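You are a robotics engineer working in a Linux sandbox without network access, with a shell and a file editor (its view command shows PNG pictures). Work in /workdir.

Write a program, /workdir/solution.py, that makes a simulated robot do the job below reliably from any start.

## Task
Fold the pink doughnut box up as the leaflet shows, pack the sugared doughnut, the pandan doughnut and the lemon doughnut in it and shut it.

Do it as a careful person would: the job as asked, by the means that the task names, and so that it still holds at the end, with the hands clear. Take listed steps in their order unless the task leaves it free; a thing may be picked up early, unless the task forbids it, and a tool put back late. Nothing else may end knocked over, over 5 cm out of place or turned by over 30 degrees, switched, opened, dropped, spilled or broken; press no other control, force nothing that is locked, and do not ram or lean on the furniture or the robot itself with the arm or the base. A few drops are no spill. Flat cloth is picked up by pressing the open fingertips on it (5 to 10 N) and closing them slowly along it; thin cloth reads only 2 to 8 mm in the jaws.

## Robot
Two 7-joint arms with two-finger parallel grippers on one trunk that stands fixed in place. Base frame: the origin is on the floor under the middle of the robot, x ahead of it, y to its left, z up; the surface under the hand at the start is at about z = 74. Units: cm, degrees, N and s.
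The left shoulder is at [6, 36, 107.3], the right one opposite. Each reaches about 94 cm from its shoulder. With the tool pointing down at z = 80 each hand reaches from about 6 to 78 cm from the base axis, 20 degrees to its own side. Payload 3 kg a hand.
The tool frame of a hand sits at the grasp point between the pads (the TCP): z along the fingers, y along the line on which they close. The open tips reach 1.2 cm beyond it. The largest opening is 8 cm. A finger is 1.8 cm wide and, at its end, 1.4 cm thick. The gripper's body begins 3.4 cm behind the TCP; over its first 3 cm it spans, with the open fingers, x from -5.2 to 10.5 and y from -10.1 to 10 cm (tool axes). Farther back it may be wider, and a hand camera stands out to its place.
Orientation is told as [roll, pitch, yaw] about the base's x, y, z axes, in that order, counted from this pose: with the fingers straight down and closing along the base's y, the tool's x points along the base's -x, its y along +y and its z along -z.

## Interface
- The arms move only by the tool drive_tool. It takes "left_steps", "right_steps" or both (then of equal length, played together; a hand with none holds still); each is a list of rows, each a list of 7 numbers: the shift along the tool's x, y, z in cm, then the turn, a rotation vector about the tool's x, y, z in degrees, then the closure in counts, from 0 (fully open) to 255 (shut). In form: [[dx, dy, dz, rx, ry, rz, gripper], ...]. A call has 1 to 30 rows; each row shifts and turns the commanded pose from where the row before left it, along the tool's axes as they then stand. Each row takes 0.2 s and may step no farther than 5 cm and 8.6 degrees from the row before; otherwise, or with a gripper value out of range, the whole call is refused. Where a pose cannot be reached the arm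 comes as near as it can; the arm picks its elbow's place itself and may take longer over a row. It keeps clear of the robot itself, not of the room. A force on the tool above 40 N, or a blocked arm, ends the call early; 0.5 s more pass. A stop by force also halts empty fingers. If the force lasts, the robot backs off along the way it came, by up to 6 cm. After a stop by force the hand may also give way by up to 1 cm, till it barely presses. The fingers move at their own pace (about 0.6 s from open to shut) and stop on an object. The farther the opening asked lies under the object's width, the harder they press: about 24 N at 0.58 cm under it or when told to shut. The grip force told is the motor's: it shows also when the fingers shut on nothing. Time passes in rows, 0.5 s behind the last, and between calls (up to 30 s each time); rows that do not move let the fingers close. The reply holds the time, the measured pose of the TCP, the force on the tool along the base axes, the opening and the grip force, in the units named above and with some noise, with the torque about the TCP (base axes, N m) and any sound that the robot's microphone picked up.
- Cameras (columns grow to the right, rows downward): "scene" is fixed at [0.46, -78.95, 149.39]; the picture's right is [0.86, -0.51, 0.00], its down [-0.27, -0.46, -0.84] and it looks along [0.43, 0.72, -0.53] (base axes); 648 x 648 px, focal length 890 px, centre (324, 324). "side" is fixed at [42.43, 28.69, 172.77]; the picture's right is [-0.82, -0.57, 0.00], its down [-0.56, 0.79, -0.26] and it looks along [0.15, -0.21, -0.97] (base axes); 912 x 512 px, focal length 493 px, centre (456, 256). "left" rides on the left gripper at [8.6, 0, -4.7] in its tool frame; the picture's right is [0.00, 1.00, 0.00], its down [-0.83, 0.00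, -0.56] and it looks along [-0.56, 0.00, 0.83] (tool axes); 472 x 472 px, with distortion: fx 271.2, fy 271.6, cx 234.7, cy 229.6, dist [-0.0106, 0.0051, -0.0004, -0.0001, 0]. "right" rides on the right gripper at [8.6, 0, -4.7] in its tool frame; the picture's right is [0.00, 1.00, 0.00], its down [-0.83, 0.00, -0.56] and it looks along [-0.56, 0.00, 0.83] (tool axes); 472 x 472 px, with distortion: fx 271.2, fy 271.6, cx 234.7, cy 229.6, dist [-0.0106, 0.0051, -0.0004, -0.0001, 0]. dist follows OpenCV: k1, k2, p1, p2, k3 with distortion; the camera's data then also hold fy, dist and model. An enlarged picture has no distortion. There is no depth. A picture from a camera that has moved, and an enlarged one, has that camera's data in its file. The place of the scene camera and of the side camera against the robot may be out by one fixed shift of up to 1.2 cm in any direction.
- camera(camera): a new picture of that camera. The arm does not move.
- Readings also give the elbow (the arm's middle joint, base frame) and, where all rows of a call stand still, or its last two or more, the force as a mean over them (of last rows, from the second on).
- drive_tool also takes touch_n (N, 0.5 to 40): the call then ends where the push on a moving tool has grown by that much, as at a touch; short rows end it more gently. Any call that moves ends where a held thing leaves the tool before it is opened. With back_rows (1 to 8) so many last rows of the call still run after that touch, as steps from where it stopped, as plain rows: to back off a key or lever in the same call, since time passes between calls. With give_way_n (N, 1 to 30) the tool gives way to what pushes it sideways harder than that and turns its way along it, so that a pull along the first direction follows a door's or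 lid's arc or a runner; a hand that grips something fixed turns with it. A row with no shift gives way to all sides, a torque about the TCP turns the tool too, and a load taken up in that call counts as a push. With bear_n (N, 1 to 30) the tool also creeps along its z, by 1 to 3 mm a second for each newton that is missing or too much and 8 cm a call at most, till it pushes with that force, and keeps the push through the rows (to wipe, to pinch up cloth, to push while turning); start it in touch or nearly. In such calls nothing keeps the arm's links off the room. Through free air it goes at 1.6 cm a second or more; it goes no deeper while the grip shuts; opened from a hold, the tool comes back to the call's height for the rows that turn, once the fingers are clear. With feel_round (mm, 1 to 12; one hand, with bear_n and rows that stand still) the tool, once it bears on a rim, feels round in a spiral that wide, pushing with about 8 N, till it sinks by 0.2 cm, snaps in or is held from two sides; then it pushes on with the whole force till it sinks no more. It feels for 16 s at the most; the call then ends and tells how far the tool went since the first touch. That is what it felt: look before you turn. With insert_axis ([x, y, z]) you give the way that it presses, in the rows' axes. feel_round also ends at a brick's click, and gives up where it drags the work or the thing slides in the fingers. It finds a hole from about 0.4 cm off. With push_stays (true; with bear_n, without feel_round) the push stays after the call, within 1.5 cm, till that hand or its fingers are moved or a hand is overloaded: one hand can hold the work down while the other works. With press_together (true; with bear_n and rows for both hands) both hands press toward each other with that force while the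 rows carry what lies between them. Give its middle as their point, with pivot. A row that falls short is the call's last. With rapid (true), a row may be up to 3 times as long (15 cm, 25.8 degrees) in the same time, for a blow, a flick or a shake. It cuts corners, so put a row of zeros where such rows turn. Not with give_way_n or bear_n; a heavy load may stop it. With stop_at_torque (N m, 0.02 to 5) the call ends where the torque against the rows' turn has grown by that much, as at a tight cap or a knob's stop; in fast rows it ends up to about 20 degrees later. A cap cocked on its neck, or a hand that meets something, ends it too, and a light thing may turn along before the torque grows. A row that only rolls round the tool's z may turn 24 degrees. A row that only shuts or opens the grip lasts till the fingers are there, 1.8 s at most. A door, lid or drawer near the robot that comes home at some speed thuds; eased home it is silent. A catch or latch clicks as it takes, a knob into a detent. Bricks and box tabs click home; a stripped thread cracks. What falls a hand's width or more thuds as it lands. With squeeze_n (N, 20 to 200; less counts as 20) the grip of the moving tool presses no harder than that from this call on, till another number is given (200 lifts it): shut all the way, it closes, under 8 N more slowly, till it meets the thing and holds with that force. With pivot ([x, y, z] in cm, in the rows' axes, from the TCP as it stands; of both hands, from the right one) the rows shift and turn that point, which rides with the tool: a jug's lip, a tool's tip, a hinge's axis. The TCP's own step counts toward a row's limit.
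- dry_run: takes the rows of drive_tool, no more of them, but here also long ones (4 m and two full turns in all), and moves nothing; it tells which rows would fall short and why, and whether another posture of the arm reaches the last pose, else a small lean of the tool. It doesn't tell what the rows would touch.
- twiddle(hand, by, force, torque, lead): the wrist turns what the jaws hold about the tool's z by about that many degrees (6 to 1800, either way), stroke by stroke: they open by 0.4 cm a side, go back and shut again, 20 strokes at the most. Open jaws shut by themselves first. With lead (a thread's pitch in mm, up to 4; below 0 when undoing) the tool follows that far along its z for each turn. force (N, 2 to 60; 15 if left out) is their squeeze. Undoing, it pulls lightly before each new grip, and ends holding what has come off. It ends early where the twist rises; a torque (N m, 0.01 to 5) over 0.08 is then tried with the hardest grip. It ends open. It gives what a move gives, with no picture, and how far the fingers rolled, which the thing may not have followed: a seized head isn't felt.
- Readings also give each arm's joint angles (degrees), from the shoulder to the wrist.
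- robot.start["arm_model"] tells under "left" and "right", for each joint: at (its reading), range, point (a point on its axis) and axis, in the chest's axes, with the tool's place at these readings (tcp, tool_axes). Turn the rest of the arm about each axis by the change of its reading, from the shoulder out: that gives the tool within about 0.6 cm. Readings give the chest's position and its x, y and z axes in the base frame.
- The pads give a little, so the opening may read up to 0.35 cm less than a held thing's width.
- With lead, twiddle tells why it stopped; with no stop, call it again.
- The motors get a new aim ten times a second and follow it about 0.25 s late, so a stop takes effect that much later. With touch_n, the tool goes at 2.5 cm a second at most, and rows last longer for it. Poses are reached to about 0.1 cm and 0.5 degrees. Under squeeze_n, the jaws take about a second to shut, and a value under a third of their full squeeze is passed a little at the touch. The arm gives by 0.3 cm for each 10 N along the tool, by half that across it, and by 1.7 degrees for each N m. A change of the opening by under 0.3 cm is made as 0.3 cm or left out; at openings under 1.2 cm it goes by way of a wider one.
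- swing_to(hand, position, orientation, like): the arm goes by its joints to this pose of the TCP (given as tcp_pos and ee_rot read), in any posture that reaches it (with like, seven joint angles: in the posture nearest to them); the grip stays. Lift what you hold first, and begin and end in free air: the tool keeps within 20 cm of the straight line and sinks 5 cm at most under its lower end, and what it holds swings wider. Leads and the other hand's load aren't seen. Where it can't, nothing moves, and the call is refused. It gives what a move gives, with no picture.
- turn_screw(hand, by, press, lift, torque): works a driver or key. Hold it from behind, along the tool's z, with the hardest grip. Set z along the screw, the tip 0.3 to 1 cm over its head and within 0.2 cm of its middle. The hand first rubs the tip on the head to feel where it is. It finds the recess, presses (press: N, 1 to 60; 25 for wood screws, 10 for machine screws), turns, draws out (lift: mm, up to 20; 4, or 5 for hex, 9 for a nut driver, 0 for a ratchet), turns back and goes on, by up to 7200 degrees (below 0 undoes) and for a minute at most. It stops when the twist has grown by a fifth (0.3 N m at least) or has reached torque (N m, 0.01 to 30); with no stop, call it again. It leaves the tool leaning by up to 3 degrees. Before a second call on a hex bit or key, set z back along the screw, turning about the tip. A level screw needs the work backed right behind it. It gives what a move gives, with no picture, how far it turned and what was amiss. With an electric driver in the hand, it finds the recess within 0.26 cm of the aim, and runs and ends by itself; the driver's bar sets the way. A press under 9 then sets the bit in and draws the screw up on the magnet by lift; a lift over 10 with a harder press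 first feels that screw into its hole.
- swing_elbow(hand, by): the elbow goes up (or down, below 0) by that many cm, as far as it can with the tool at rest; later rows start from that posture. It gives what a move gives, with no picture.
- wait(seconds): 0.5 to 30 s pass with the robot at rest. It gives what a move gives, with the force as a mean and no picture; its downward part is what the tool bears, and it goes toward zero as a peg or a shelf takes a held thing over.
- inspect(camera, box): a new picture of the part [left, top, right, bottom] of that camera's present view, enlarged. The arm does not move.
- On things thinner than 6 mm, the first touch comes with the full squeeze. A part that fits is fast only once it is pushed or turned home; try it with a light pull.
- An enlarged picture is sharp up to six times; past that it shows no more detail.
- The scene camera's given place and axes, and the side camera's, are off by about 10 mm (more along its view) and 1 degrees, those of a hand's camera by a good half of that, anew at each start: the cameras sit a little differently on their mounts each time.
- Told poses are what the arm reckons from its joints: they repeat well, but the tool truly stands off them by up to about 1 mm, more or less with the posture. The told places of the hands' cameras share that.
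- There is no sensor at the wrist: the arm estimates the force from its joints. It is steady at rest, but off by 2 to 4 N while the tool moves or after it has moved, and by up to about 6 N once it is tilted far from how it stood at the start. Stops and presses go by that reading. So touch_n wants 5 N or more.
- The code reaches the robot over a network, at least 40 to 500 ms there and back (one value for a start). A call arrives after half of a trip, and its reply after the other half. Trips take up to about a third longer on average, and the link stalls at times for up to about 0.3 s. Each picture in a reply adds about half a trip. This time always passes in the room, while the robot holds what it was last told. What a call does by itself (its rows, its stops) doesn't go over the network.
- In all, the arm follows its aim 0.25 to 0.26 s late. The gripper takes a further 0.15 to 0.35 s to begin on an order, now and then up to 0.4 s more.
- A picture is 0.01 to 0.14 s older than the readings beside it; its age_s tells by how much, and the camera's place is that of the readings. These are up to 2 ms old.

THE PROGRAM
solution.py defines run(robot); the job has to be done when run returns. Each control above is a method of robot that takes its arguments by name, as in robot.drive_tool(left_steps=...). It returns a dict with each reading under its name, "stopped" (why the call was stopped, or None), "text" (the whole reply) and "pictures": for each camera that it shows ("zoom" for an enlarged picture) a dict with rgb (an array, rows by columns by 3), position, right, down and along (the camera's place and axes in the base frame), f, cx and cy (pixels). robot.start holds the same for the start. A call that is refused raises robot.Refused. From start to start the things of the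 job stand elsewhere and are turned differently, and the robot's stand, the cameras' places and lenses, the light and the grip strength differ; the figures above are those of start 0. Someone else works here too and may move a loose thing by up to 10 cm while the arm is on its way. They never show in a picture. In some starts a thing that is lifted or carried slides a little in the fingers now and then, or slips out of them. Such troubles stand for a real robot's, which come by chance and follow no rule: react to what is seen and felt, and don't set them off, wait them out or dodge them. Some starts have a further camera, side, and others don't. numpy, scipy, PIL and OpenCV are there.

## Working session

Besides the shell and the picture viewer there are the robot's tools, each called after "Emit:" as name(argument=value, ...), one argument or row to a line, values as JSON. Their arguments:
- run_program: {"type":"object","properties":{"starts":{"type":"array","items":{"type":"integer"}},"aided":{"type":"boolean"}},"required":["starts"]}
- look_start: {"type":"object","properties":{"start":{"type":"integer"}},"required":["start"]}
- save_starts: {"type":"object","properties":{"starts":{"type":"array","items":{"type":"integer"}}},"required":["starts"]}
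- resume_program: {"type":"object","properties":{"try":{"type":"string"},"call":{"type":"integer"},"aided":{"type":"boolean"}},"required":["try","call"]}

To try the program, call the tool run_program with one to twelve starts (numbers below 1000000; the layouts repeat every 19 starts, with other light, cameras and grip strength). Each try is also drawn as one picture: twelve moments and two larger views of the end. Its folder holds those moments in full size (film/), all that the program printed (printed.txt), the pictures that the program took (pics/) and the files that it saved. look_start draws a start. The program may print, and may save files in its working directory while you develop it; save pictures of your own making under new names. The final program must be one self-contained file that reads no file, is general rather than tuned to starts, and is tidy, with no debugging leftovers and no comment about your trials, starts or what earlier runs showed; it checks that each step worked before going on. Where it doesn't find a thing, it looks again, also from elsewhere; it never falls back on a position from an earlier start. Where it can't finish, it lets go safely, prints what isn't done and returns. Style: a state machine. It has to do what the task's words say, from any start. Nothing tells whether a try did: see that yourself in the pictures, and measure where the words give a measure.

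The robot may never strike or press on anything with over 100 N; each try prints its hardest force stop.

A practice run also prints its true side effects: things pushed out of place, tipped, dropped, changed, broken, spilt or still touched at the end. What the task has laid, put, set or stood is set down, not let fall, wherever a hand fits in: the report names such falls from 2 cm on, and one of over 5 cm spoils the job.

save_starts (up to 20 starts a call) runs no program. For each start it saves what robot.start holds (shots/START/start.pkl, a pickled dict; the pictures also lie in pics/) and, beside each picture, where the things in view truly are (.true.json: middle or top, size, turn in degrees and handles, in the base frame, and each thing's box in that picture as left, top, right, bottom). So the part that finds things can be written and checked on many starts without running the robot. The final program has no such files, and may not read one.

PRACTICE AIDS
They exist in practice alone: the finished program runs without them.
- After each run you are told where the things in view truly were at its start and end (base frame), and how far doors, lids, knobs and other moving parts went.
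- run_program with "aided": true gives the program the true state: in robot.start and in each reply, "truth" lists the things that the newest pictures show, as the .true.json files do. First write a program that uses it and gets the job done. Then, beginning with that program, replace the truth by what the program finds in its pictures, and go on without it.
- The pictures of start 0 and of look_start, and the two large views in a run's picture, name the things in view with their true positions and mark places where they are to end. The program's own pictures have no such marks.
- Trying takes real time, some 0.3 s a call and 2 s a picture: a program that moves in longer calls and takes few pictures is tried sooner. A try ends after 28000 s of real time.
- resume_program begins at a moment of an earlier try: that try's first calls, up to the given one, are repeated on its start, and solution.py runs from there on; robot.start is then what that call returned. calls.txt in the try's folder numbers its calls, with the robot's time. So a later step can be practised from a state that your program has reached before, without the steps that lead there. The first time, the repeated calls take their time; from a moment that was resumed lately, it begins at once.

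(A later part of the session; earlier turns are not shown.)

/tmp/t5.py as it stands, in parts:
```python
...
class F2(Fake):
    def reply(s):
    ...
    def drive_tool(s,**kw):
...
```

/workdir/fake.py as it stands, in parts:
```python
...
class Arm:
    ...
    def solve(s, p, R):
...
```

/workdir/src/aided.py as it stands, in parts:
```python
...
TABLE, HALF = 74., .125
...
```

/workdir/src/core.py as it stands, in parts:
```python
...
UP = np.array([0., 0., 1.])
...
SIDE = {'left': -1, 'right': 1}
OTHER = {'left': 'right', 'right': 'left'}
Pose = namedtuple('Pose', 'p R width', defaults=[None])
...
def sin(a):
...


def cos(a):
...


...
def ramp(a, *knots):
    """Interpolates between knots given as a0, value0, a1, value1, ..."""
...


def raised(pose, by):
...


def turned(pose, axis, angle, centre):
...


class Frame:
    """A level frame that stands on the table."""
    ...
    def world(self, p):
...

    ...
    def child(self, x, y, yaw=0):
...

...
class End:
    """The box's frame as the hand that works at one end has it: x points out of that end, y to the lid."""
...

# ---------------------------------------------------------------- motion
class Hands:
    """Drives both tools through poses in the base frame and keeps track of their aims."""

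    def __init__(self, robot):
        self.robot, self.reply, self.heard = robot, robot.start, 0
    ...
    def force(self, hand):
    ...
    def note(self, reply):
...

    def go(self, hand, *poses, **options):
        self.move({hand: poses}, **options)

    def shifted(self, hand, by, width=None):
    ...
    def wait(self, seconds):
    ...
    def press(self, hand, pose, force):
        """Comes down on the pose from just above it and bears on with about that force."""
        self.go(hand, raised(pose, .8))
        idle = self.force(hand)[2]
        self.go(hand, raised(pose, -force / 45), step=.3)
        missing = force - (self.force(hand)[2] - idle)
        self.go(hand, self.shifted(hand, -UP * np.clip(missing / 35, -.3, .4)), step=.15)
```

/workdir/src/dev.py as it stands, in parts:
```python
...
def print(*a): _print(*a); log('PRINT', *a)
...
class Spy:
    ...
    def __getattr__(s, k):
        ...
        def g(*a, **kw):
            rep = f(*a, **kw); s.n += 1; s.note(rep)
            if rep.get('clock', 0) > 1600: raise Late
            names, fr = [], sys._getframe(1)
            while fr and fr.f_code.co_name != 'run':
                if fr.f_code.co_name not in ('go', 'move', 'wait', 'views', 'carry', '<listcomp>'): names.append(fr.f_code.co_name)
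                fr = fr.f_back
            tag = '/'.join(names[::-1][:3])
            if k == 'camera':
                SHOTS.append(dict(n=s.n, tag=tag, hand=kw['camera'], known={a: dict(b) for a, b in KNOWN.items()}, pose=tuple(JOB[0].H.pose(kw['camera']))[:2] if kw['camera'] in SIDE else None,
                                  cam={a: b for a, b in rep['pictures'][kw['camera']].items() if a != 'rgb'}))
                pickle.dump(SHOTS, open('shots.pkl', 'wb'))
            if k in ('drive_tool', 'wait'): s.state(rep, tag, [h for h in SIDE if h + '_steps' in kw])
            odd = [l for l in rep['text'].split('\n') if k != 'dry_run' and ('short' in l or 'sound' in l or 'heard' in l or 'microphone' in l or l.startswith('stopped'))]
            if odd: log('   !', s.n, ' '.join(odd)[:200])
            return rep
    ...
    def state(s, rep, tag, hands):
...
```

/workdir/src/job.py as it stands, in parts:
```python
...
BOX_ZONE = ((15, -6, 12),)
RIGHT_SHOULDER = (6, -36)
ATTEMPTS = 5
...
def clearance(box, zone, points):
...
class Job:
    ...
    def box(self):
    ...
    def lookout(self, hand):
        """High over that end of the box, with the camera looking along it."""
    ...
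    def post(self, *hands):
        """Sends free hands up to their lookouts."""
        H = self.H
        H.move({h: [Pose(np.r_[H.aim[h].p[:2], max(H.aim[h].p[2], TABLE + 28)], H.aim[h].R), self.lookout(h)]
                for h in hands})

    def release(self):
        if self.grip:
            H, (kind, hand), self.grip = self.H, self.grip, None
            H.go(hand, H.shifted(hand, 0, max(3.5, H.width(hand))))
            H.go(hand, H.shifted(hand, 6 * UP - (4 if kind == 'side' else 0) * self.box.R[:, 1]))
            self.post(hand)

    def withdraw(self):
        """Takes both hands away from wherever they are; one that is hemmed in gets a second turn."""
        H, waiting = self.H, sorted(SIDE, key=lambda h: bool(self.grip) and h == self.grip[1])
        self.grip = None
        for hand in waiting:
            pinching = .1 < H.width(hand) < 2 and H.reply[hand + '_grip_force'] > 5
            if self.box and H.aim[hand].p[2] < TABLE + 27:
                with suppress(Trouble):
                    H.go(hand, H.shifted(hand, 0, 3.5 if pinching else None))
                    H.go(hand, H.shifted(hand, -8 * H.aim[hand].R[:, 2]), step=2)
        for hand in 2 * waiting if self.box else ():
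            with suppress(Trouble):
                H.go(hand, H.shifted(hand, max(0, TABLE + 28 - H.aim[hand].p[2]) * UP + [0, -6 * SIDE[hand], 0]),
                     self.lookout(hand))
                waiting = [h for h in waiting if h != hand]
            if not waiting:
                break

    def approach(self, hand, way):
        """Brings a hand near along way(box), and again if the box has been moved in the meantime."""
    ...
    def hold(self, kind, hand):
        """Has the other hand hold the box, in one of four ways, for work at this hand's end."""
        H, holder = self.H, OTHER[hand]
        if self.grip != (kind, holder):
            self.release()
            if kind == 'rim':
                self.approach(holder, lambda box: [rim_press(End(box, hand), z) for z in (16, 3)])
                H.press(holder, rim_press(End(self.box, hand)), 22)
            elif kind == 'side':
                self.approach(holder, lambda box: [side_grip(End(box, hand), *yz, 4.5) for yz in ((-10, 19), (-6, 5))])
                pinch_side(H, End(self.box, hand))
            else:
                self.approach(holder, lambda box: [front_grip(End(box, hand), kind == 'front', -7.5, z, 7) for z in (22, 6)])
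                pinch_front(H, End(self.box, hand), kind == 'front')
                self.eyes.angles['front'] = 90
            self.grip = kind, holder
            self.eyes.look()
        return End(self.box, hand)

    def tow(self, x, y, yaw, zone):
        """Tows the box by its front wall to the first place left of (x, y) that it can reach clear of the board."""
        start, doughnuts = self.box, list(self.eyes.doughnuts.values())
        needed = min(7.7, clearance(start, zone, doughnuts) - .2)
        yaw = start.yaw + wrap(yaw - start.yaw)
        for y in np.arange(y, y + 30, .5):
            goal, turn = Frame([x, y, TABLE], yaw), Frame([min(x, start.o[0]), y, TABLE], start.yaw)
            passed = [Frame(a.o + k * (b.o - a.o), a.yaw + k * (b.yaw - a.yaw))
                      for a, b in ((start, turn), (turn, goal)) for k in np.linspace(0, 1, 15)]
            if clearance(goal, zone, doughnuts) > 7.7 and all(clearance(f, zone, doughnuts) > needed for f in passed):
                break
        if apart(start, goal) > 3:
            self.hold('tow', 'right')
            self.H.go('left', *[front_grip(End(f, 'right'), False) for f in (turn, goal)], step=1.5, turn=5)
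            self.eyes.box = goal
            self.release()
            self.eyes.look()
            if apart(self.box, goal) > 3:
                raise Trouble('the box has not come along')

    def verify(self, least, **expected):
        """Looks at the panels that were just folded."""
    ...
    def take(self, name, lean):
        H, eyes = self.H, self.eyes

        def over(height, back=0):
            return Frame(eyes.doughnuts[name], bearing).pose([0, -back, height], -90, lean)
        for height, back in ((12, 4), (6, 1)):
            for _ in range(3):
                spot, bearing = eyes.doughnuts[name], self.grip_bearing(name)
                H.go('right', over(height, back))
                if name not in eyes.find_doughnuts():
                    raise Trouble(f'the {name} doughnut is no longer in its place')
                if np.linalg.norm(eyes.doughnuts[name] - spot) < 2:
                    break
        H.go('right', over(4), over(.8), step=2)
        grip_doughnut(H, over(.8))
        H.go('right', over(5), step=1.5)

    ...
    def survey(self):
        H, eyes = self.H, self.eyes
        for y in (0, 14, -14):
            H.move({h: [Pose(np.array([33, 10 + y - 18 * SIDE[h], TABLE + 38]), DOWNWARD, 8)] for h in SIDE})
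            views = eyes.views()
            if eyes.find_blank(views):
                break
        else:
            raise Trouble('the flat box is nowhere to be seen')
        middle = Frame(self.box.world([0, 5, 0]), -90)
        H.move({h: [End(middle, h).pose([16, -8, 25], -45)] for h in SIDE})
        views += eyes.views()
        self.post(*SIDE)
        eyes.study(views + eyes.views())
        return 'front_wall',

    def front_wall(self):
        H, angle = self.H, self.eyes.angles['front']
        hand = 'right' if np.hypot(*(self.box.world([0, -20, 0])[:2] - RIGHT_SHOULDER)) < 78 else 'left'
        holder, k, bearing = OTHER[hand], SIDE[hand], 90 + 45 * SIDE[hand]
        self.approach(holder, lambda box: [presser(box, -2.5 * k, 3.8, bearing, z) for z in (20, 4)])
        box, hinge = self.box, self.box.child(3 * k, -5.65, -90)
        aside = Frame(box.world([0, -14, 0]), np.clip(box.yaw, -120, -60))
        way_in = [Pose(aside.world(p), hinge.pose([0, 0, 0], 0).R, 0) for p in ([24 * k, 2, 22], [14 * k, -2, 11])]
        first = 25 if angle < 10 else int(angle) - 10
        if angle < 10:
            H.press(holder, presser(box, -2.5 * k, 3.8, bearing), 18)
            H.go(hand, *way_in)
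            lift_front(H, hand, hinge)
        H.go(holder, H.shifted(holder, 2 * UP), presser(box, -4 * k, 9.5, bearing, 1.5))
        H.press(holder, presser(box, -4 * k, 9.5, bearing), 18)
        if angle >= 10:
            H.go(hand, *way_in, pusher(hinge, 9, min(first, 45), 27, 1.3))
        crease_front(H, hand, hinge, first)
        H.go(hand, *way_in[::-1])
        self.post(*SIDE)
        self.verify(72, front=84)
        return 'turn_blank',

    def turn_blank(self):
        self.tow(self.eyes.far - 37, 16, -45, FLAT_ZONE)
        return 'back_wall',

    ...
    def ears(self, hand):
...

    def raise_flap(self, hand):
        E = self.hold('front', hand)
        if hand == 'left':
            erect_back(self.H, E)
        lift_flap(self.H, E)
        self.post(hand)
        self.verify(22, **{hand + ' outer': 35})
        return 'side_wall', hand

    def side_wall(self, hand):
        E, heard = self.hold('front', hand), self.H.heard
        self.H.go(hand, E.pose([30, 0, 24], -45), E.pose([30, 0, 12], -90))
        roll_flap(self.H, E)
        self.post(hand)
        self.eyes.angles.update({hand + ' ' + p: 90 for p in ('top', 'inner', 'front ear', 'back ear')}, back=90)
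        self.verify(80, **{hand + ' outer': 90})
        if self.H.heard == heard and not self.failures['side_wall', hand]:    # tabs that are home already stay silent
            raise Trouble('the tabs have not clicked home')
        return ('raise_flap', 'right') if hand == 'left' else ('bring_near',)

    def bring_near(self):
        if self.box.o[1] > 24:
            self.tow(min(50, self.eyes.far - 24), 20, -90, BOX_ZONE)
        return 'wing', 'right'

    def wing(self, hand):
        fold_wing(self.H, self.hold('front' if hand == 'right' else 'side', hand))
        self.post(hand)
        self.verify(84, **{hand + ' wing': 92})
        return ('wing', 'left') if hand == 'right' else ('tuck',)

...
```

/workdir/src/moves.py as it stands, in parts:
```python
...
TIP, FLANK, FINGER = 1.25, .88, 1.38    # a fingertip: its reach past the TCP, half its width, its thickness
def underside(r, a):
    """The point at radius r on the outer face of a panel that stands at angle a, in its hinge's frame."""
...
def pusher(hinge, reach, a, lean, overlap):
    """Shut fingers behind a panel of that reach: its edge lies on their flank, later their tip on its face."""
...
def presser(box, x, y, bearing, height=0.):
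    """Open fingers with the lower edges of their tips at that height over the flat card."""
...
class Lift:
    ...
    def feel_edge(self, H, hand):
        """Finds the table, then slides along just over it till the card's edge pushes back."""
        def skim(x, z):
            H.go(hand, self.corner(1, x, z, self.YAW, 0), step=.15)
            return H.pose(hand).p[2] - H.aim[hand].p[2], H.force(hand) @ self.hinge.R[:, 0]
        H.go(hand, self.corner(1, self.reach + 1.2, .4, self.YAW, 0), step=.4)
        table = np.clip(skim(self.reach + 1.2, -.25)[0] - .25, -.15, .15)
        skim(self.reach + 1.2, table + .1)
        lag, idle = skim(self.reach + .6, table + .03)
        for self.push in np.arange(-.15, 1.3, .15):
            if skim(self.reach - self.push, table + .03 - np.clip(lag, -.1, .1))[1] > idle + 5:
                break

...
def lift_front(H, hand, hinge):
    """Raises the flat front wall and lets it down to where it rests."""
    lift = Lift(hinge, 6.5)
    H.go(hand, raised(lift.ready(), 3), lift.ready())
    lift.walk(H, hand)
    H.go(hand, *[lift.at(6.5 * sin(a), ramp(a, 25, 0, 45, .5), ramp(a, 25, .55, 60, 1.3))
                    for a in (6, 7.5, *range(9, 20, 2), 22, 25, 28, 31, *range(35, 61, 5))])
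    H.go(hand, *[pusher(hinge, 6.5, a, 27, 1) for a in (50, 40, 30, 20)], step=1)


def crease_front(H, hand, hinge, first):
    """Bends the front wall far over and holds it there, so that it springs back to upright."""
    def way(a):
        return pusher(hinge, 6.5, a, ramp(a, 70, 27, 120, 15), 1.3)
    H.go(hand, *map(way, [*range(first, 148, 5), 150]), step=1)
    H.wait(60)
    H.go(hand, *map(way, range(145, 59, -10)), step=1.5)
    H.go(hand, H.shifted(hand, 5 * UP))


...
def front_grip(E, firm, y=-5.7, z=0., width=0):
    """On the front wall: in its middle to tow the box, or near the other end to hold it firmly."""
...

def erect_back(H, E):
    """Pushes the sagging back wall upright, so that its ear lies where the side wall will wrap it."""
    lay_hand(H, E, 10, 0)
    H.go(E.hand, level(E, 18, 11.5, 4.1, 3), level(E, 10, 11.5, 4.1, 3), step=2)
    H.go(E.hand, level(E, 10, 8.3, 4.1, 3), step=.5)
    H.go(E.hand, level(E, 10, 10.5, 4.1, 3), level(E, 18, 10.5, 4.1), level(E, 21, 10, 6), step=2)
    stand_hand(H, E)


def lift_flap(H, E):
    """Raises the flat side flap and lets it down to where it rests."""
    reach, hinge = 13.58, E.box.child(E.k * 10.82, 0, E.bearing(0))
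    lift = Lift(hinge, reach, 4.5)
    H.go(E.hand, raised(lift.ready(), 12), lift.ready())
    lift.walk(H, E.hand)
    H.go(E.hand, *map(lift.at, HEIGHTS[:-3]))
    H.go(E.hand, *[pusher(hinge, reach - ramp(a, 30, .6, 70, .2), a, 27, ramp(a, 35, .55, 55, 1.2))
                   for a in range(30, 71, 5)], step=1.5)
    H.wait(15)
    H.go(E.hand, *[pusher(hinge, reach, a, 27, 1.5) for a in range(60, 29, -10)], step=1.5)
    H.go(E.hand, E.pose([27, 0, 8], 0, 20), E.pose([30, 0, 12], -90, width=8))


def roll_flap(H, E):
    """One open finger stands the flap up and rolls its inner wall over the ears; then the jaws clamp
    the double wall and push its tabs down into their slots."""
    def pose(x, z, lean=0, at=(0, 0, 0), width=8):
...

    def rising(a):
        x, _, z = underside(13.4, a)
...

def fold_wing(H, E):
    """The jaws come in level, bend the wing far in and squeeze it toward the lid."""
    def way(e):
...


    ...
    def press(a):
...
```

```bash
cd /workdir; cp -r src src_068 && python3 - <<'EOF'
import re
def sub(path, old, new):
    s = open(path).read(); assert s.count(old) == 1, (path, old, s.count(old)); open(path, 'w').write(s.replace(old, new))
C, M, J = 'src/core.py', 'src/moves.py', 'src/job.py'
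sub(C, '''# ---------------------------------------------------------------- motion
''', '''# ---------------------------------------------------------------- motion
POSTURE = {'left': (0, -18, -8, 134, -3, 64, -92), 'right': (20, 0, 20, 112, 0, 65, -50)}    # elbows up


''')
sub(C, '''    def go(self, hand, *poses, **options):''', '''    def settle(self, hand):
        """In free air: swings a strayed elbow back to its place and takes the aim from the readings."""
        if abs(self.reply[hand + '_joint angles'][0] - POSTURE[hand][0]) > 20:
            with suppress(self.robot.Refused):
                self.note(self.robot.swing_to(hand=hand, position=list(self.reply[hand + '_tcp_pos']),
                                              orientation=list(self.reply[hand + '_ee_rot']), like=list(POSTURE[hand])))
        self.aim[hand] = self.pose(hand)

    def go(self, hand, *poses, **options):''')
sub(C, '''        missing = force - (self.force(hand)[2] - idle)
        self.go(hand, self.shifted(hand, -UP * np.clip(missing / 35, -.3, .4)), step=.15)''',
'''        for _ in range(3):
            missing = force - (self.force(hand)[2] - idle)
            if abs(missing) > 3:
                self.go(hand, self.shifted(hand, -UP * np.clip(missing / 40, -.3, .3)), step=.15)''')

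sub(M, '''        lag, idle = skim(self.reach + .6, table + .03)
        for self.push in np.arange(-.15, 1.3, .15):
            if skim(self.reach - self.push, table + .03 - np.clip(lag, -.1, .1))[1] > idle + 5:''',
'''        lag, idle = skim(self.reach + .7, table + .04)
        for self.push in np.arange(-.3, 1.3, .15):
            if skim(self.reach - self.push, table + .04 - np.clip(lag, -.1, .1))[1] > idle + 5:''')
sub(M, '''    H.go(hand, *map(way, [*range(first, 148, 5), 150]), step=1)
    H.wait(60)''', '''    H.go(hand, *map(way, [*range(first, 140, 5), *range(141, 154, 3)]), step=1)
    H.wait(60)''')
s = open(M).read()
a, b = s.index('def erect_back'), s.index('def lift_flap')
s = s[:a] + s[b:]
a, b = s.index('def roll_flap'), s.index('def fold_wing')
s = s[:a] + '''def astride(E, x, z, lean=0, at=(0, 0, 0), width=8):
    """Jaws across the side wall, tipped toward the front so that the hand stays off the lid."""
    return turned(E.pose([x, -.8, z], -90, lean, 0, at, width), E.box.R[:, 0], 8, E.box.world([0, -.8, z]))


def roll_flap(H, E, outer, curl):
    """One open finger stands the flap up and rolls its inner wall over the ears. The flap's outer wall stands
    at the angle `outer`, and the inner one has turned by `curl` against it."""
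    def rising(a):
        x, _, z = underside(13.4, a)
        return astride(E, 10.82 + x, z, ramp(a, 30, 0, 60, 20), (0, 4 + FINGER, TIP - 1.6))

    def rolling(a, width=8, outer=90, off=0):
        x, _, z = underside(ramp(a, 110, 4.6, 180, 4, 210, 3.4), a)
        x, z = x + 6.52 * cos(outer) + off * sin(a), z + 6.52 * (sin(outer) - 1) - off * cos(a)
        return astride(E, 10.35 + x, ramp(a, 180, 7, 230, 6.55) + z, ramp(a, 130, 20, 200, 0),
                       (0, width / 2 + ramp(a, 150, FINGER, 190, 0), TIP), width)
    if curl < 35:
        first = 110
        H.go(E.hand, E.pose([30, 0, 24], -45), E.pose([30, 0, 12], -90))
        H.go(E.hand, astride(E, 25.5, 6.6, 0, (0, 4 + FINGER, TIP - 1.6)), rising(29), step=2)
        H.go(E.hand, *map(rising, range(35, 86, 5)), step=1)
    else:
        first, beside = int(np.clip(outer + curl + 30, 110, 190)), rolling(min(outer + curl, 180), 8, outer, 3)
        H.go(E.hand, E.pose([30, 0, 24], -90), raised(beside, 6), beside)
        H.go(E.hand, rolling(min(outer + curl, 180), 8, outer), step=1)
    H.go(E.hand, *map(rolling, [*range(first, 200, 10), 200]), step=1)
    H.go(E.hand, *[rolling(200, w) for w in (7.5, 7, 6.5, 6, 5.5, 5, 4.5, 4.1)], step=1)


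# Stages of the jaws astride the double wall: (x, z, opening).
CLAMP = ((9.05, 4, 3.8), (9.6, 3.8, 2.6), (10.1, 3.9, 1.5), (10.4, 4, 0))
PUSH_HOME = ((10.4, 4, .9), (10.4, 3, .9), (10.4, 3, 2.2))
EASE = ((10, 4, 2.6), (9.05, 4, 3.8))


def work_wall(H, E, stages):
    for x, z, width in stages:
        H.go(E.hand, astride(E, x, z, width=width), step=.4)
        H.wait(.5)


def leave_wall(H, E):
    H.go(E.hand, H.shifted(E.hand, 0, 3), astride(E, 10.4, 9, width=3), E.pose([24, -3, 14], -90))


def prop_back(H, E):
    """The other hand brings the sagging back wall upright by the top of the tuck flap, so that its ear lies low."""
    def way(a):
        return E.pose([-5.5, 5.65 + 23.35 * cos(a), 23.35 * sin(a)], 180, 20, at=(0, -FINGER, TIP - 1.5), width=0)
    H.go(E.other, E.pose([-8, -8, 28], 180, 20, width=0), raised(way(55), 8.5), way(55))
    H.go(E.other, *map(way, range(58, 99, 5)), step=1.5)
    H.wait(4)


''' + s[b:]
open(M, 'w').write(s)

sub(J, '''                for h in hands})

    def release(self):
        if self.grip:
            H, (kind, hand), self.grip = self.H, self.grip, None
            H.go(hand, H.shifted(hand, 0, max(3.5, H.width(hand))))
            H.go(hand, H.shifted(hand, 6 * UP - (4 if kind == 'side' else 0) * self.box.R[:, 1]))
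            self.post(hand)
''', '''                for h in hands})
        for hand in hands:
            H.settle(hand)

    def let_go(self):
        H, (kind, hand), self.grip = self.H, self.grip, None
        H.go(hand, H.shifted(hand, 0, max(3.5, H.width(hand))))
        H.go(hand, H.shifted(hand, 6 * UP - (4 if kind == 'side' else 0) * self.box.R[:, 1]))
        return hand

    def release(self):
        if self.grip:
            self.post(self.let_go())
''')
sub(J, '''                     self.lookout(hand))
                waiting''', '''                     self.lookout(hand))
                H.settle(hand)
                waiting''')
sub(J, '''                self.approach(holder, lambda box: [front_grip(End(box, hand), kind == 'front', -7.5, z, 7) for z in (22, 6)])''',
'''                self.approach(holder, lambda box: [front_grip(End(box, hand), kind == 'front', *yz, 7)
                                                   for yz in ((-11, 22), (-11, 12), (-7.5, 6))])''')
sub(J, '''            self.hold('tow', 'right')
            self.H.go('left', *[front_grip(End(f, 'right'), False) for f in (turn, goal)], step=1.5, turn=5)''',
'''            cramped = np.hypot(*(start.world([0, -8, 0])[:2] - SHOULDER['left'])) < 30
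            E = self.hold('tow', 'left' if cramped else 'right')
            self.H.go(E.other, *[front_grip(End(f, E.hand), False) for f in (turn, goal)], step=1.5, turn=5)''')
sub(J, "RIGHT_SHOULDER = (6, -36)", "SHOULDER = {'left': (6, 36), 'right': (6, -36)}")
s = open(J).read()
a, b = s.index('    def front_wall(self):'), s.index('    def turn_blank')
s = s[:a] + '''    def at_front(self, x, y, bearing):
        """One hand presses on the blank while the other comes round to its front wall.
        Gives that hand, the wall's hinge and the way that the hand came."""
        hand = 'right' if np.hypot(*(self.box.world([0, -20, 0])[:2] - SHOULDER['right'])) < 78 else 'left'
        k = SIDE[hand]
        self.approach(OTHER[hand], lambda box: [presser(box, -k * x, y, 90 + k * bearing, z) for z in (20, 4)])
        self.H.press(OTHER[hand], presser(self.box, -k * x, y, 90 + k * bearing), 24)
        hinge = self.box.child(3 * k, -5.65, -90)
        aside = Frame(self.box.world([0, -14, 0]), np.clip(self.box.yaw, -120, -60))
        way = [Pose(aside.world(p), hinge.pose([0, 0, 0], 0).R, 0) for p in ([24 * k, 2, 22], [14 * k, -2, 11])]
        self.H.go(hand, *way)
        return hand, hinge, way

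    def raise_front(self):
        if self.eyes.angles['front'] < 12:
            hand, hinge, way = self.at_front(0, 7, 90)
            lift_front(self.H, hand, hinge)
            self.H.go(hand, *way[::-1])
            self.post(*SIDE)
            self.verify(12, front=25)
        return 'front_wall',

    def front_wall(self):
        hand, hinge, way = self.at_front(4, 9.5, 45)
        crease_front(self.H, hand, hinge, int(np.clip(self.eyes.angles['front'] - 5, 15, 60)))
        self.H.go(hand, *way[::-1])
        self.post(*SIDE)
        self.verify(80, front=87)
        return 'turn_blank',

''' + s[b:]
a, b = s.index('    def raise_flap(self'), s.index('    def bring_near')
s = s[:a] + '''    def raise_flap(self, hand):
        if self.eyes.angles[hand + ' outer'] < 22:
            lift_flap(self.H, self.hold('front', hand))
            self.post(hand)
            self.verify(22, **{hand + ' outer': 35})
        return 'side_wall', hand

    def side_wall(self, hand):
        H, E, angles = self.H, self.hold('front', hand), self.eyes.angles
        heard = H.heard
        roll_flap(H, E, angles[hand + ' outer'], angles[hand + ' top'] + angles[hand + ' inner'])
        for retry in range(3):
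            if retry:
                work_wall(H, E, EASE)
                if self.grip:
                    self.let_go()
                    prop_back(H, E)
            work_wall(H, E, CLAMP)
            if H.width(hand) > 1.3:
                break
            work_wall(H, E, PUSH_HOME)
            if H.heard > heard:
                break
        leave_wall(H, E)
        self.post(*([hand] if self.grip else SIDE))
        angles.update({hand + ' ' + p: 90 for p in ('front ear', 'back ear')}, back=90)
        self.verify(70, **{hand + ' ' + p: 90 for p in ('outer', 'top', 'inner')})
        return ('raise_flap', 'right') if hand == 'left' else ('bring_near',)

''' + s[b:]
s = s.replace("        return 'front_wall',\n\n    def at_front", "        return 'raise_front',\n\n    def at_front")
open(J, 'w').write(s)
sub(M, '''    H.go(hand, *map(way, [*range(first, 140, 5)''', '''    beyond = pusher(hinge, 9, first, 27, 1.3)
    H.go(hand, raised(beyond, 3), beyond)
    H.go(hand, *map(way, [*range(first, 140, 5)''')
sub(M, '''    H.go(hand, *[pusher(hinge, 6.5, a, 27, 1) for a in (50, 40, 30, 20)], step=1)''',
'''    H.go(hand, *[pusher(hinge, 6.5, a, 27, 1) for a in (50, 40, 30, 20)], pusher(hinge, 9, 20, 27, 1), step=1)''')
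EOF
grep -n "raise_front" src/job.py; cat fake.py | head -80; cat /tmp/t5.py
```

```text
247:        return 'raise_front',
262:    def raise_front(self):
"""Kinematics-only stand-in for the robot: follows rows by differential IK and notes where it falls short."""
import pickle, numpy as np
from scipy.spatial.transform import Rotation as Rot
S0 = pickle.load(open('/workdir/shots/5/start.pkl', 'rb'))
def rodr(k, a):
    K = np.array([[0, -k[2], k[1]], [k[2], 0, -k[0]], [-k[1], k[0], 0]])
    return np.eye(3) + np.sin(a) * K + (1 - np.cos(a)) * K @ K
def logR(R):
    v = np.array([R[2, 1] - R[1, 2], R[0, 2] - R[2, 0], R[1, 0] - R[0, 1]]) / 2
    s = np.linalg.norm(v); a = np.arctan2(s, (np.trace(R) - 1) / 2)
    return v if s < 1e-9 else v * a / s
class Arm:
    def __init__(s, hand):
        m = S0['arm_model'][hand]; s.at = np.radians(m['at']); s.ax = np.array(m['axis']); s.ax /= np.linalg.norm(s.ax, axis=1)[:, None]
        s.pt = np.array(m['point']) + [0, 0, 107.29]; s.rng = np.radians(m['range']); s.tcp = np.array(S0[hand + '_tcp_pos'])
        s.R0 = Rot.from_matrix(np.array(m['tool_axes']).T).as_matrix(); s.q = s.at.copy(); s.p, s.R = s.fk(s.q)[:2]
    def fk(s, q):
        R, t, A, P = np.eye(3), np.zeros(3), [], []
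        for i in range(7):
            A.append(R @ s.ax[i]); P.append(R @ s.pt[i] + t)
            Q = rodr(s.ax[i], q[i] - s.at[i]); t = R @ (s.pt[i] - Q @ s.pt[i]) + t; R = R @ Q
        p = R @ s.tcp + t; A, P = np.array(A), np.array(P)
        return p, R @ s.R0, np.vstack([np.cross(A, p - P).T / 30, A.T]), P
    def solve(s, p, R):
        q = s.q.copy(); lo, hi = s.rng.T.copy(); lo[3] = np.radians(27); mid, half = (lo + hi) / 2, (hi - lo) / 2
        for it in range(25):
            pp, RR, J, P = s.fk(q); e = np.r_[(p - pp) / 30, logR(R @ RR.T)]
            if it > 1 and np.abs(e).max() < 1e-3: break
            free = np.ones(7)
            for _ in range(2):
                Jf = J * free; G = Jf.T @ np.linalg.inv(Jf @ Jf.T + 1e-3 * np.eye(6))
                u = (q - mid) / half; pull = -.1 * u ** 7 * (it < 2); pull[2] -= .01 * q[2] * (it < 2)
                dq = G @ e + (np.eye(7) - G @ Jf) @ (pull * free)
                hit = ((q + dq < lo) | (q + dq > hi)) & ((q <= lo + 1e-6) | (q >= hi - 1e-6))
                if not hit.any(): break
                free[hit] = 0
            q = np.clip(q + dq * min(1, .3 / max(1e-9, np.abs(dq).max())), lo, hi)
        s.jump = np.degrees(np.abs(q - s.q).max()); s.q = q; s.P = P
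        return np.linalg.norm(e[:3]) * 30, np.degrees(np.linalg.norm(e[3:]))
class Fake:
    Refused = RuntimeError
    def __init__(s):
        s.arms = {h: Arm(h) for h in ('left', 'right')}; s.w = {'left': 8, 'right': 8}; s.n = 0; s.clock = 0; s.reset(); s.start = s.reply(); s.trace = []
    def reset(s): s.worst = {h: dict(short=0, reach=0, jump=0, margin=999, joint=0) for h in s.arms}
    def reply(s):
        r = dict(stopped=None, text='', clock=s.clock)
        for h, a in s.arms.items():
            r.update({h + '_tcp_pos': a.p, h + '_ee_rot': Rot.from_matrix(a.R @ np.diag([-1., 1, -1])).as_euler('xyz', degrees=True), h + '_wrist_force': np.zeros(3),
                      h + '_grip_width': s.w[h], h + '_grip_force': 2., h + '_joint angles': np.degrees(a.q)})
        return r
    def wait(s, seconds): s.clock += seconds; return s.reply()
    def drive_tool(s, **kw):
        for h, a in s.arms.items():
            for row in kw.get(h + '_steps', []):
                a.p = a.p + a.R @ row[:3]; a.R = a.R @ Rot.from_rotvec(row[3:6], degrees=True).as_matrix(); s.w[h] = 8 * (1 - row[6] / 255)
                d, t = a.solve(a.p, a.R); W = s.worst[h]
                m = np.degrees(np.minimum(a.q - a.rng[:, 0], a.rng[:, 1] - a.q))
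                if m.min() < W['margin']: W['margin'], W['joint'] = m.min(), m.argmin() + 1
                W['short'] = max(W['short'], d, t / 3); W['reach'] = max(W['reach'], np.linalg.norm(a.P[4] - a.P[0])); W['jump'] = max(W['jump'], a.jump)
                s.trace.append((h, a.p, a.R, s.w[h]))
        return s.reply()
    def brief(s):
        out = ' '.join(f"{h[0].upper()}:r{W['reach']:.0f}" + (f" SHORT{W['short']:.1f}" if W['short'] > .15 else '') + (f" j{W['joint']}m{W['margin']:.0f}" if W['margin'] < 8 else '') + (f" jump{W['jump']:.0f}" if W['jump'] > 30 else '') for h, W in s.worst.items() if W['reach'])
        s.reset(); return out
import sys,time,re,json,glob; sys.path.insert(0,'/workdir')
from fake import *
for f in ('core','aided','moves','job'): exec(open(f'/workdir/src/{f}.py').read())
import fake
def layout(i):
    T={}
    for f in glob.glob(f'/workdir/shots/{i}/pics/*.true.json'):
        for t in json.load(open(f))['things']: T[t['name']]=t
    return {n: np.array(T[n+' doughnut']['centre']) for n in ('sugared','pandan','lemon')}
class Eyes(Eyes):
    def views(s): return []
    def find_doughnuts(s): return DOUGHNUTS
    def look(s,*f): pass
    def find_blank(s,v): b=BLANKS[I]; s.box=Frame([b[0],b[1],74],b[2]); return True
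    def study(s,v): s.far=EDGES[I]+49; s.doughnuts=layout(I)
class F2(Fake):
    def reply(s):
        r=super().reply()
        for h in SIDE:
            if s.w[h]==0: r[h+"_grip_width"]=.6
        r['text']='click'; return r
    def drive_tool(s,**kw):
        r=super().drive_tool(**kw); b=s.brief()
        names,fr=[],sys._getframe(1)
        while fr.f_code.co_name!='run':
            if fr.f_code.co_name not in ('go','move'): names.append(fr.f_code.co_name)
            fr=fr.f_back
        b=' '.join(x for x in re.split(' (?=[LR]:)',b) if re.search('SHORT|r7[12]',x))
        if b: OUT.append(('/'.join(names[::-1]),b))
        if names[0]=='tow': OUT.append(('to',str(np.round(s.arms['left'].p[:2]))))
        return r
for I in eval(sys.argv[1]):
    OUT=[]; j=Job(F2()); print=lambda *a:OUT.append(('P',a[0])) if 'shut.' not in a[0] else 0; j.run(); del print
    seen={}
    for n,b in OUT: seen.setdefault(n,[]).append(b)
    print(I,j.box.o[:2],' | '.join(f'{n} {b[0] if n!="to" else b[1::2] if 0 else sorted(set(b))}' for n,b in seen.items()))
```

```bash
cd /workdir; grep -n "slipped" runs/068_start0/log.txt; ./w 068_start0 272 300 170; cat runs/068_start0/calls.txt | sed -n 280,290p | cut -c1-300
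```

```text
246:PRINT pack sugared: the sugared doughnut has slipped out of the fingers
272 take t805 R(42.2,-1.8,14.2)F(1,1,-0)w7.5 
   doughnuts [42.24  2.16  2.3 ] [38.88 10.22  2.3 ] [35.53 18.38  2.3 ]
274 take t806 R(42.3,1.2,8.2)F(1,1,-1)w7.5 
   doughnuts [42.24  2.16  2.3 ] [38.88 10.22  2.3 ] [35.53 18.38  2.3 ]
276 take t808 R(42.3,2.2,2.9)F(-0,1,0)w7.5 
277 grip_doughnut t809 R(42.3,2.2,2.9)F(-0,2,0)w5.8 
278 grip_doughnut t811 R(42.3,2.2,3.0)F(-0,2,0)w5.4 
279 grip_doughnut t812  
280 grip_doughnut t814 R(42.3,2.2,3.0)F(-0,2,0)w5.7 
281 grip_doughnut t816 R(42.3,2.2,3.0)F(-0,2,0)w5.2 
282 grip_doughnut t817  
283 take t818 R(42.3,2.2,7.2)F(1,2,-1)w5.1 
284 put t821 R(23.1,-3.9,7.3)F(-1,0,-1)w5.1 
285 holds_doughnut t822  
286 holds_doughnut t823  
287 holds_doughnut t824  
PRINT pack sugared: the sugared doughnut has slipped out of the fingers
288 withdraw t825 R(23.1,-3.9,7.4)F(-1,0,-1)w5.1 
289 withdraw t826 R(23.1,-5.1,15.3)F(0,2,0)w5.1 
290 withdraw t828 L(-20.8,0.3,34.8)F(-0,-2,2)w8.0 
291 withdraw t832 R(21.0,-0.3,34.9)F(2,-0,-1)w8.0 
294 seek t835 R(42.2,-5.8,27.9)F(1,2,-1)w7.5 
   doughnuts [42.24  2.16  2.3 ] [38.88 10.22  2.3 ] [35.53 18.38  2.3 ]
296 take t837 R(42.2,-1.9,14.1)F(1,0,-0)w7.5 
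   doughnuts [42.24  2.16  2.3 ] [38.88 10.22  2.3 ] [35.53 18.38  2.3 ]
298 take t838 R(42.3,1.2,8.2)F(2,1,-1)w7.5 
   doughnuts [42.24  2.16  2.3 ] [38.88 10.22  2.3 ] [35.53 18.38  2.3 ]
300 take t840 R(42.3,2.2,3.0)F(0,1,-0)w7.5 
280 813.6 s drive_tool
281 815.9 s drive_tool
282 817.0 s wait
283 818.3 s drive_tool
284 820.7 s drive_tool
285 821.9 s wait
286 823.0 s wait
287 824.1 s wait
288 825.0 s drive_tool
289 826.4 s drive_tool
290 827.8 s drive_tool
```

```bash
cd /workdir; python3 - <<'EOF'
s=open('fake.py').read()
if 'swing_to' not in s:
    s=s.replace("    def drive_tool(s, **kw):", "    def swing_to(s, hand, position, orientation, like):\n        a = s.arms[hand]; a.q = np.radians(like)\n        for _ in range(4): a.solve(a.p, a.R)\n        return s.reply()\n    def drive_tool(s, **kw):")
    open('fake.py','w').write(s)
EOF
sed -i "s/        r\['text'\]='click'; return r/        r['text']='click' if s.n % 50 > 46 else ''; s.n += 1; return r/" /tmp/t5.py; timeout 550 python3 /tmp/t5.py "range(19)" 2>&1 | cut -c1-400
```

```text
0 [51. 20.] to ['[38. 13.]', '[45. 20.]'] | side_wall/prop_back R:r71
1 [49.  23.5] to ['[32. 16.]', '[43. 24.]'] | side_wall/prop_back R:r71
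2 [50.5 20. ] to ['[33. 12.]', '[45. 20.]'] | side_wall/prop_back R:r71
3 [50. 20.] to ['[33. 12.]', '[44. 20.]']
4 [48.5 20. ] to ['[31. 25.]', '[35. 50.]', '[43. 20.]'] | side_wall/prop_back R:r72 SHORT0.8
5 [50. 20.] to ['[37. 18.]', '[44. 20.]', '[45. 26.]'] | side_wall/prop_back R:r72 SHORT1.7
6 [50. 20.] to ['[38. 20.]', '[44. 20.]', '[45. 28.]'] | side_wall/prop_back R:r72 SHORT2.5 jump33
7 [50. 22.] to ['[37. 25.]', '[44. 22.]', '[45. 35.]'] | side_wall/prop_back R:r72 SHORT5.6
8 [49.5 20. ] to ['[32. 15.]', '[44. 20.]']
9 [50. 20.] to ['[44. 20.]', '[45. 26.]', '[48. 19.]'] | side_wall/prop_back R:r72 SHORT1.5
10 [50. 20.] to ['[43. 18.]', '[44. 20.]', '[45. 26.]'] | side_wall/prop_back R:r72 SHORT1.5
11 [50. 26.] to ['[41. 28.]', '[44. 26.]', '[45. 37.]'] | side_wall/prop_back R:r72 SHORT6.9 jump31 | tuck/fold_tuck L:r43 SHORT5.8 j6m0 jump43 | tuck/post L:r44 SHORT10.5 j6m0
12 [49.5 23. ] to ['[32. 20.]', '[44. 23.]'] | side_wall/prop_back R:r71
13 [50.5 20. ] to ['[33. 12.]', '[45. 20.]'] | side_wall/prop_back R:r71
14 [51. 23.] to ['[37. 12.]', '[45. 23.]'] | side_wall/prop_back R:r72 SHORT0.5 jump32
15 [51. 20.] to ['[37. 12.]', '[45. 20.]'] | side_wall/prop_back R:r71
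16 [50. 20.] to ['[33. 25.]', '[37. 50.]', '[44. 20.]'] | side_wall/prop_back R:r72 SHORT1.8
17 [51. 20.] to ['[38. 16.]', '[45. 20.]'] | side_wall/prop_back R:r71
18 [50. 20.] to ['[38. 22.]', '[44. 20.]', '[45. 31.]'] | side_wall/prop_back R:r72 SHORT3.9
```

```bash
cd /workdir; python3 - <<'EOF'
M='src/moves.py'; s=open(M).read()
a, b = s.index('def prop_back'), s.index('def fold_wing')
s = s[:a] + '''def prop_back(H, E):
    """The other hand draws the lid's wing forward. That brings the sagging back wall upright and its ear down."""
    def way(x, y, z, lean=45):
        return E.pose([-x, y, z], 180, lean, width=8)
    H.go(E.other, way(14, -8, 20, 35), way(19, 8.8, 20.5), way(12.6, 8.8, 14.2))
    H.go(E.other, way(12.6, .1, 14.2), step=.7)
    H.wait(4)


def leave_back(H, E):
    H.go(E.other, E.pose([-12.6, 2.5, 14.2], 180, 45), E.pose([-19, 2.5, 20.5], 180, 45))


''' + s[b:]
open(M,'w').write(s)
J='src/job.py'; s=open(J).read()
old='''        self.post(*([hand] if self.grip else SIDE))
'''
assert old in s
s=s.replace(old,'''        if not self.grip:
            leave_back(H, E)
        self.post(*([hand] if self.grip else SIDE))
''')
open(J,'w').write(s)
EOF
cat > /tmp/c2.py <<'EOF'
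import sys; sys.path.insert(0, '/workdir')
exec(open('/workdir/src/core.py').read()); HALF=.125
exec(open('/workdir/src/moves.py').read())
import clear
E = End(Frame([0,0,0],0), 'left')
def way(x, y, z, lean=45): return E.pose([-x, y, z], 180, lean, width=8)
for back, lid, p in ((66,0,way(12.6,8.8,14.2)),(78,3,way(12.6,8.8,14.2)),(88,5,way(12.6,8.8,14.2)),(91,12,way(12.6,.1,14.2)),(80,3,way(14,-8,20,35)),(88,5,way(15,-4,20,37)),(88,5,way(17,2,20,41))):
    print(back, lid, clear.clearance(p, 8, dict(front=90, back=back, lid=lid, RfrontE=85, RbackE=82), 1.8))
for st in CLAMP: print(st, clear.clearance(astride(E, *st[:2]), max(st[2], .9), dict(front=90, back=91, lid=12), 1))
EOF
python3 /tmp/c2.py; timeout 550 python3 /tmp/t5.py "range(19)" 2>&1 | cut -c1-300
```

```text
66 0 tip/Rwing:0.5 finger/Rwing:0.7 tip/lid:1.5 body/Rwing:1.8
78 3 body/Rwing:1.0
88 5 finger/Rwing:0.5 tip/Rwing:0.5 body/Rwing:0.9 tip/lid:1.3
91 12 tip/Rwing:-0.0 finger/Rwing:0.2 body/Rwing:1.0 tip/lid:1.2
80 3 
88 5 
88 5 
(9.05, 4, 3.8) wrist/tuck:-0.4 wrist/lid:0.1 wrist/Lwing:0.6 black/Lwing:0.7 black/lid:0.7
(9.6, 3.8, 2.6) wrist/tuck:-0.3 wrist/lid:0.1 wrist/Lwing:0.4 black/Lwing:0.7 black/lid:0.7
(10.1, 3.9, 1.5) wrist/tuck:-0.2 wrist/lid:0.1 wrist/Lwing:0.5 black/Lwing:0.7 black/lid:0.7
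(10.4, 4, 0) wrist/tuck:-0.1 wrist/lid:0.1 wrist/Lwing:0.6 black/Lwing:0.7 black/lid:0.7
0 [51. 20.] to ['[38. 13.]', '[45. 20.]']
1 [49.  23.5] to ['[32. 16.]', '[43. 24.]']
2 [50.5 20. ] to ['[33. 12.]', '[45. 20.]']
3 [50. 20.] to ['[33. 12.]', '[44. 20.]']
4 [48.5 20. ] to ['[31. 25.]', '[35. 50.]', '[43. 20.]']
5 [50. 20.] to ['[37. 18.]', '[44. 20.]', '[45. 26.]']
6 [50. 20.] to ['[38. 20.]', '[44. 20.]', '[45. 28.]']
7 [50. 22.] to ['[37. 25.]', '[44. 22.]', '[45. 35.]']
8 [49.5 20. ] to ['[32. 15.]', '[44. 20.]']
9 [50. 20.] to ['[44. 20.]', '[45. 26.]', '[48. 19.]']
10 [50. 20.] to ['[43. 18.]', '[44. 20.]', '[45. 26.]']
11 [50. 26.] to ['[41. 28.]', '[44. 26.]', '[45. 37.]'] | tuck/fold_tuck L:r43 SHORT5.8 j6m0 jump43 | tuck/post L:r44 SHORT10.5 j6m0
12 [49.5 23. ] to ['[32. 20.]', '[44. 23.]']
13 [50.5 20. ] to ['[33. 12.]', '[45. 20.]']
14 [51. 23.] to ['[37. 12.]', '[45. 23.]']
15 [51. 20.] to ['[37. 12.]', '[45. 20.]']
16 [50. 20.] to ['[33. 25.]', '[37. 50.]', '[44. 20.]']
17 [51. 20.] to ['[38. 16.]', '[45. 20.]']
18 [50. 20.] to ['[38. 22.]', '[44. 20.]', '[45. 31.]']
```

```bash
cd /workdir; python3 - <<'EOF'
M='src/moves.py'; s=open(M).read()
s=s.replace('''def prop_back(H, E):''','''def prop_back(H, E, back):''').replace('''    H.go(E.other, way(14, -8, 20, 35), way(19, 8.8, 20.5), way(12.6, 8.8, 14.2))''','''    wing = 6 + 14 * cos(back)
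    H.go(E.other, way(14, -8, 20, 35), way(19, wing, 20.5), way(12.6, wing, 14.2))''')
open(M,'w').write(s)
J='src/job.py'; s=open(J).read()
s=s.replace("prop_back(H, E)\n","prop_back(H, E, angles['back'])\n")
open(J,'w').write(s)
D='src/dev.py'; s=open(D).read()
s=s.replace("if k in ('drive_tool', 'wait'): s.state(rep, tag, [h for h in SIDE if h + '_steps' in kw])","if k in ('drive_tool', 'wait', 'swing_to'): s.state(rep, tag + '*' * (k == 'swing_to'), [h for h in SIDE if h + '_steps' in kw or kw.get('hand') == h])")
open(D,'w').write(s)
EOF
./build.sh core.py aided.py moves.py job.py dev.py; timeout 200 python3 /tmp/t5.py "[0,7]" 2>&1 | cut -c1-300
```

```text
0 [51. 20.] to ['[38. 13.]', '[45. 20.]']
7 [50. 22.] to ['[37. 25.]', '[44. 22.]', '[45. 35.]']
```

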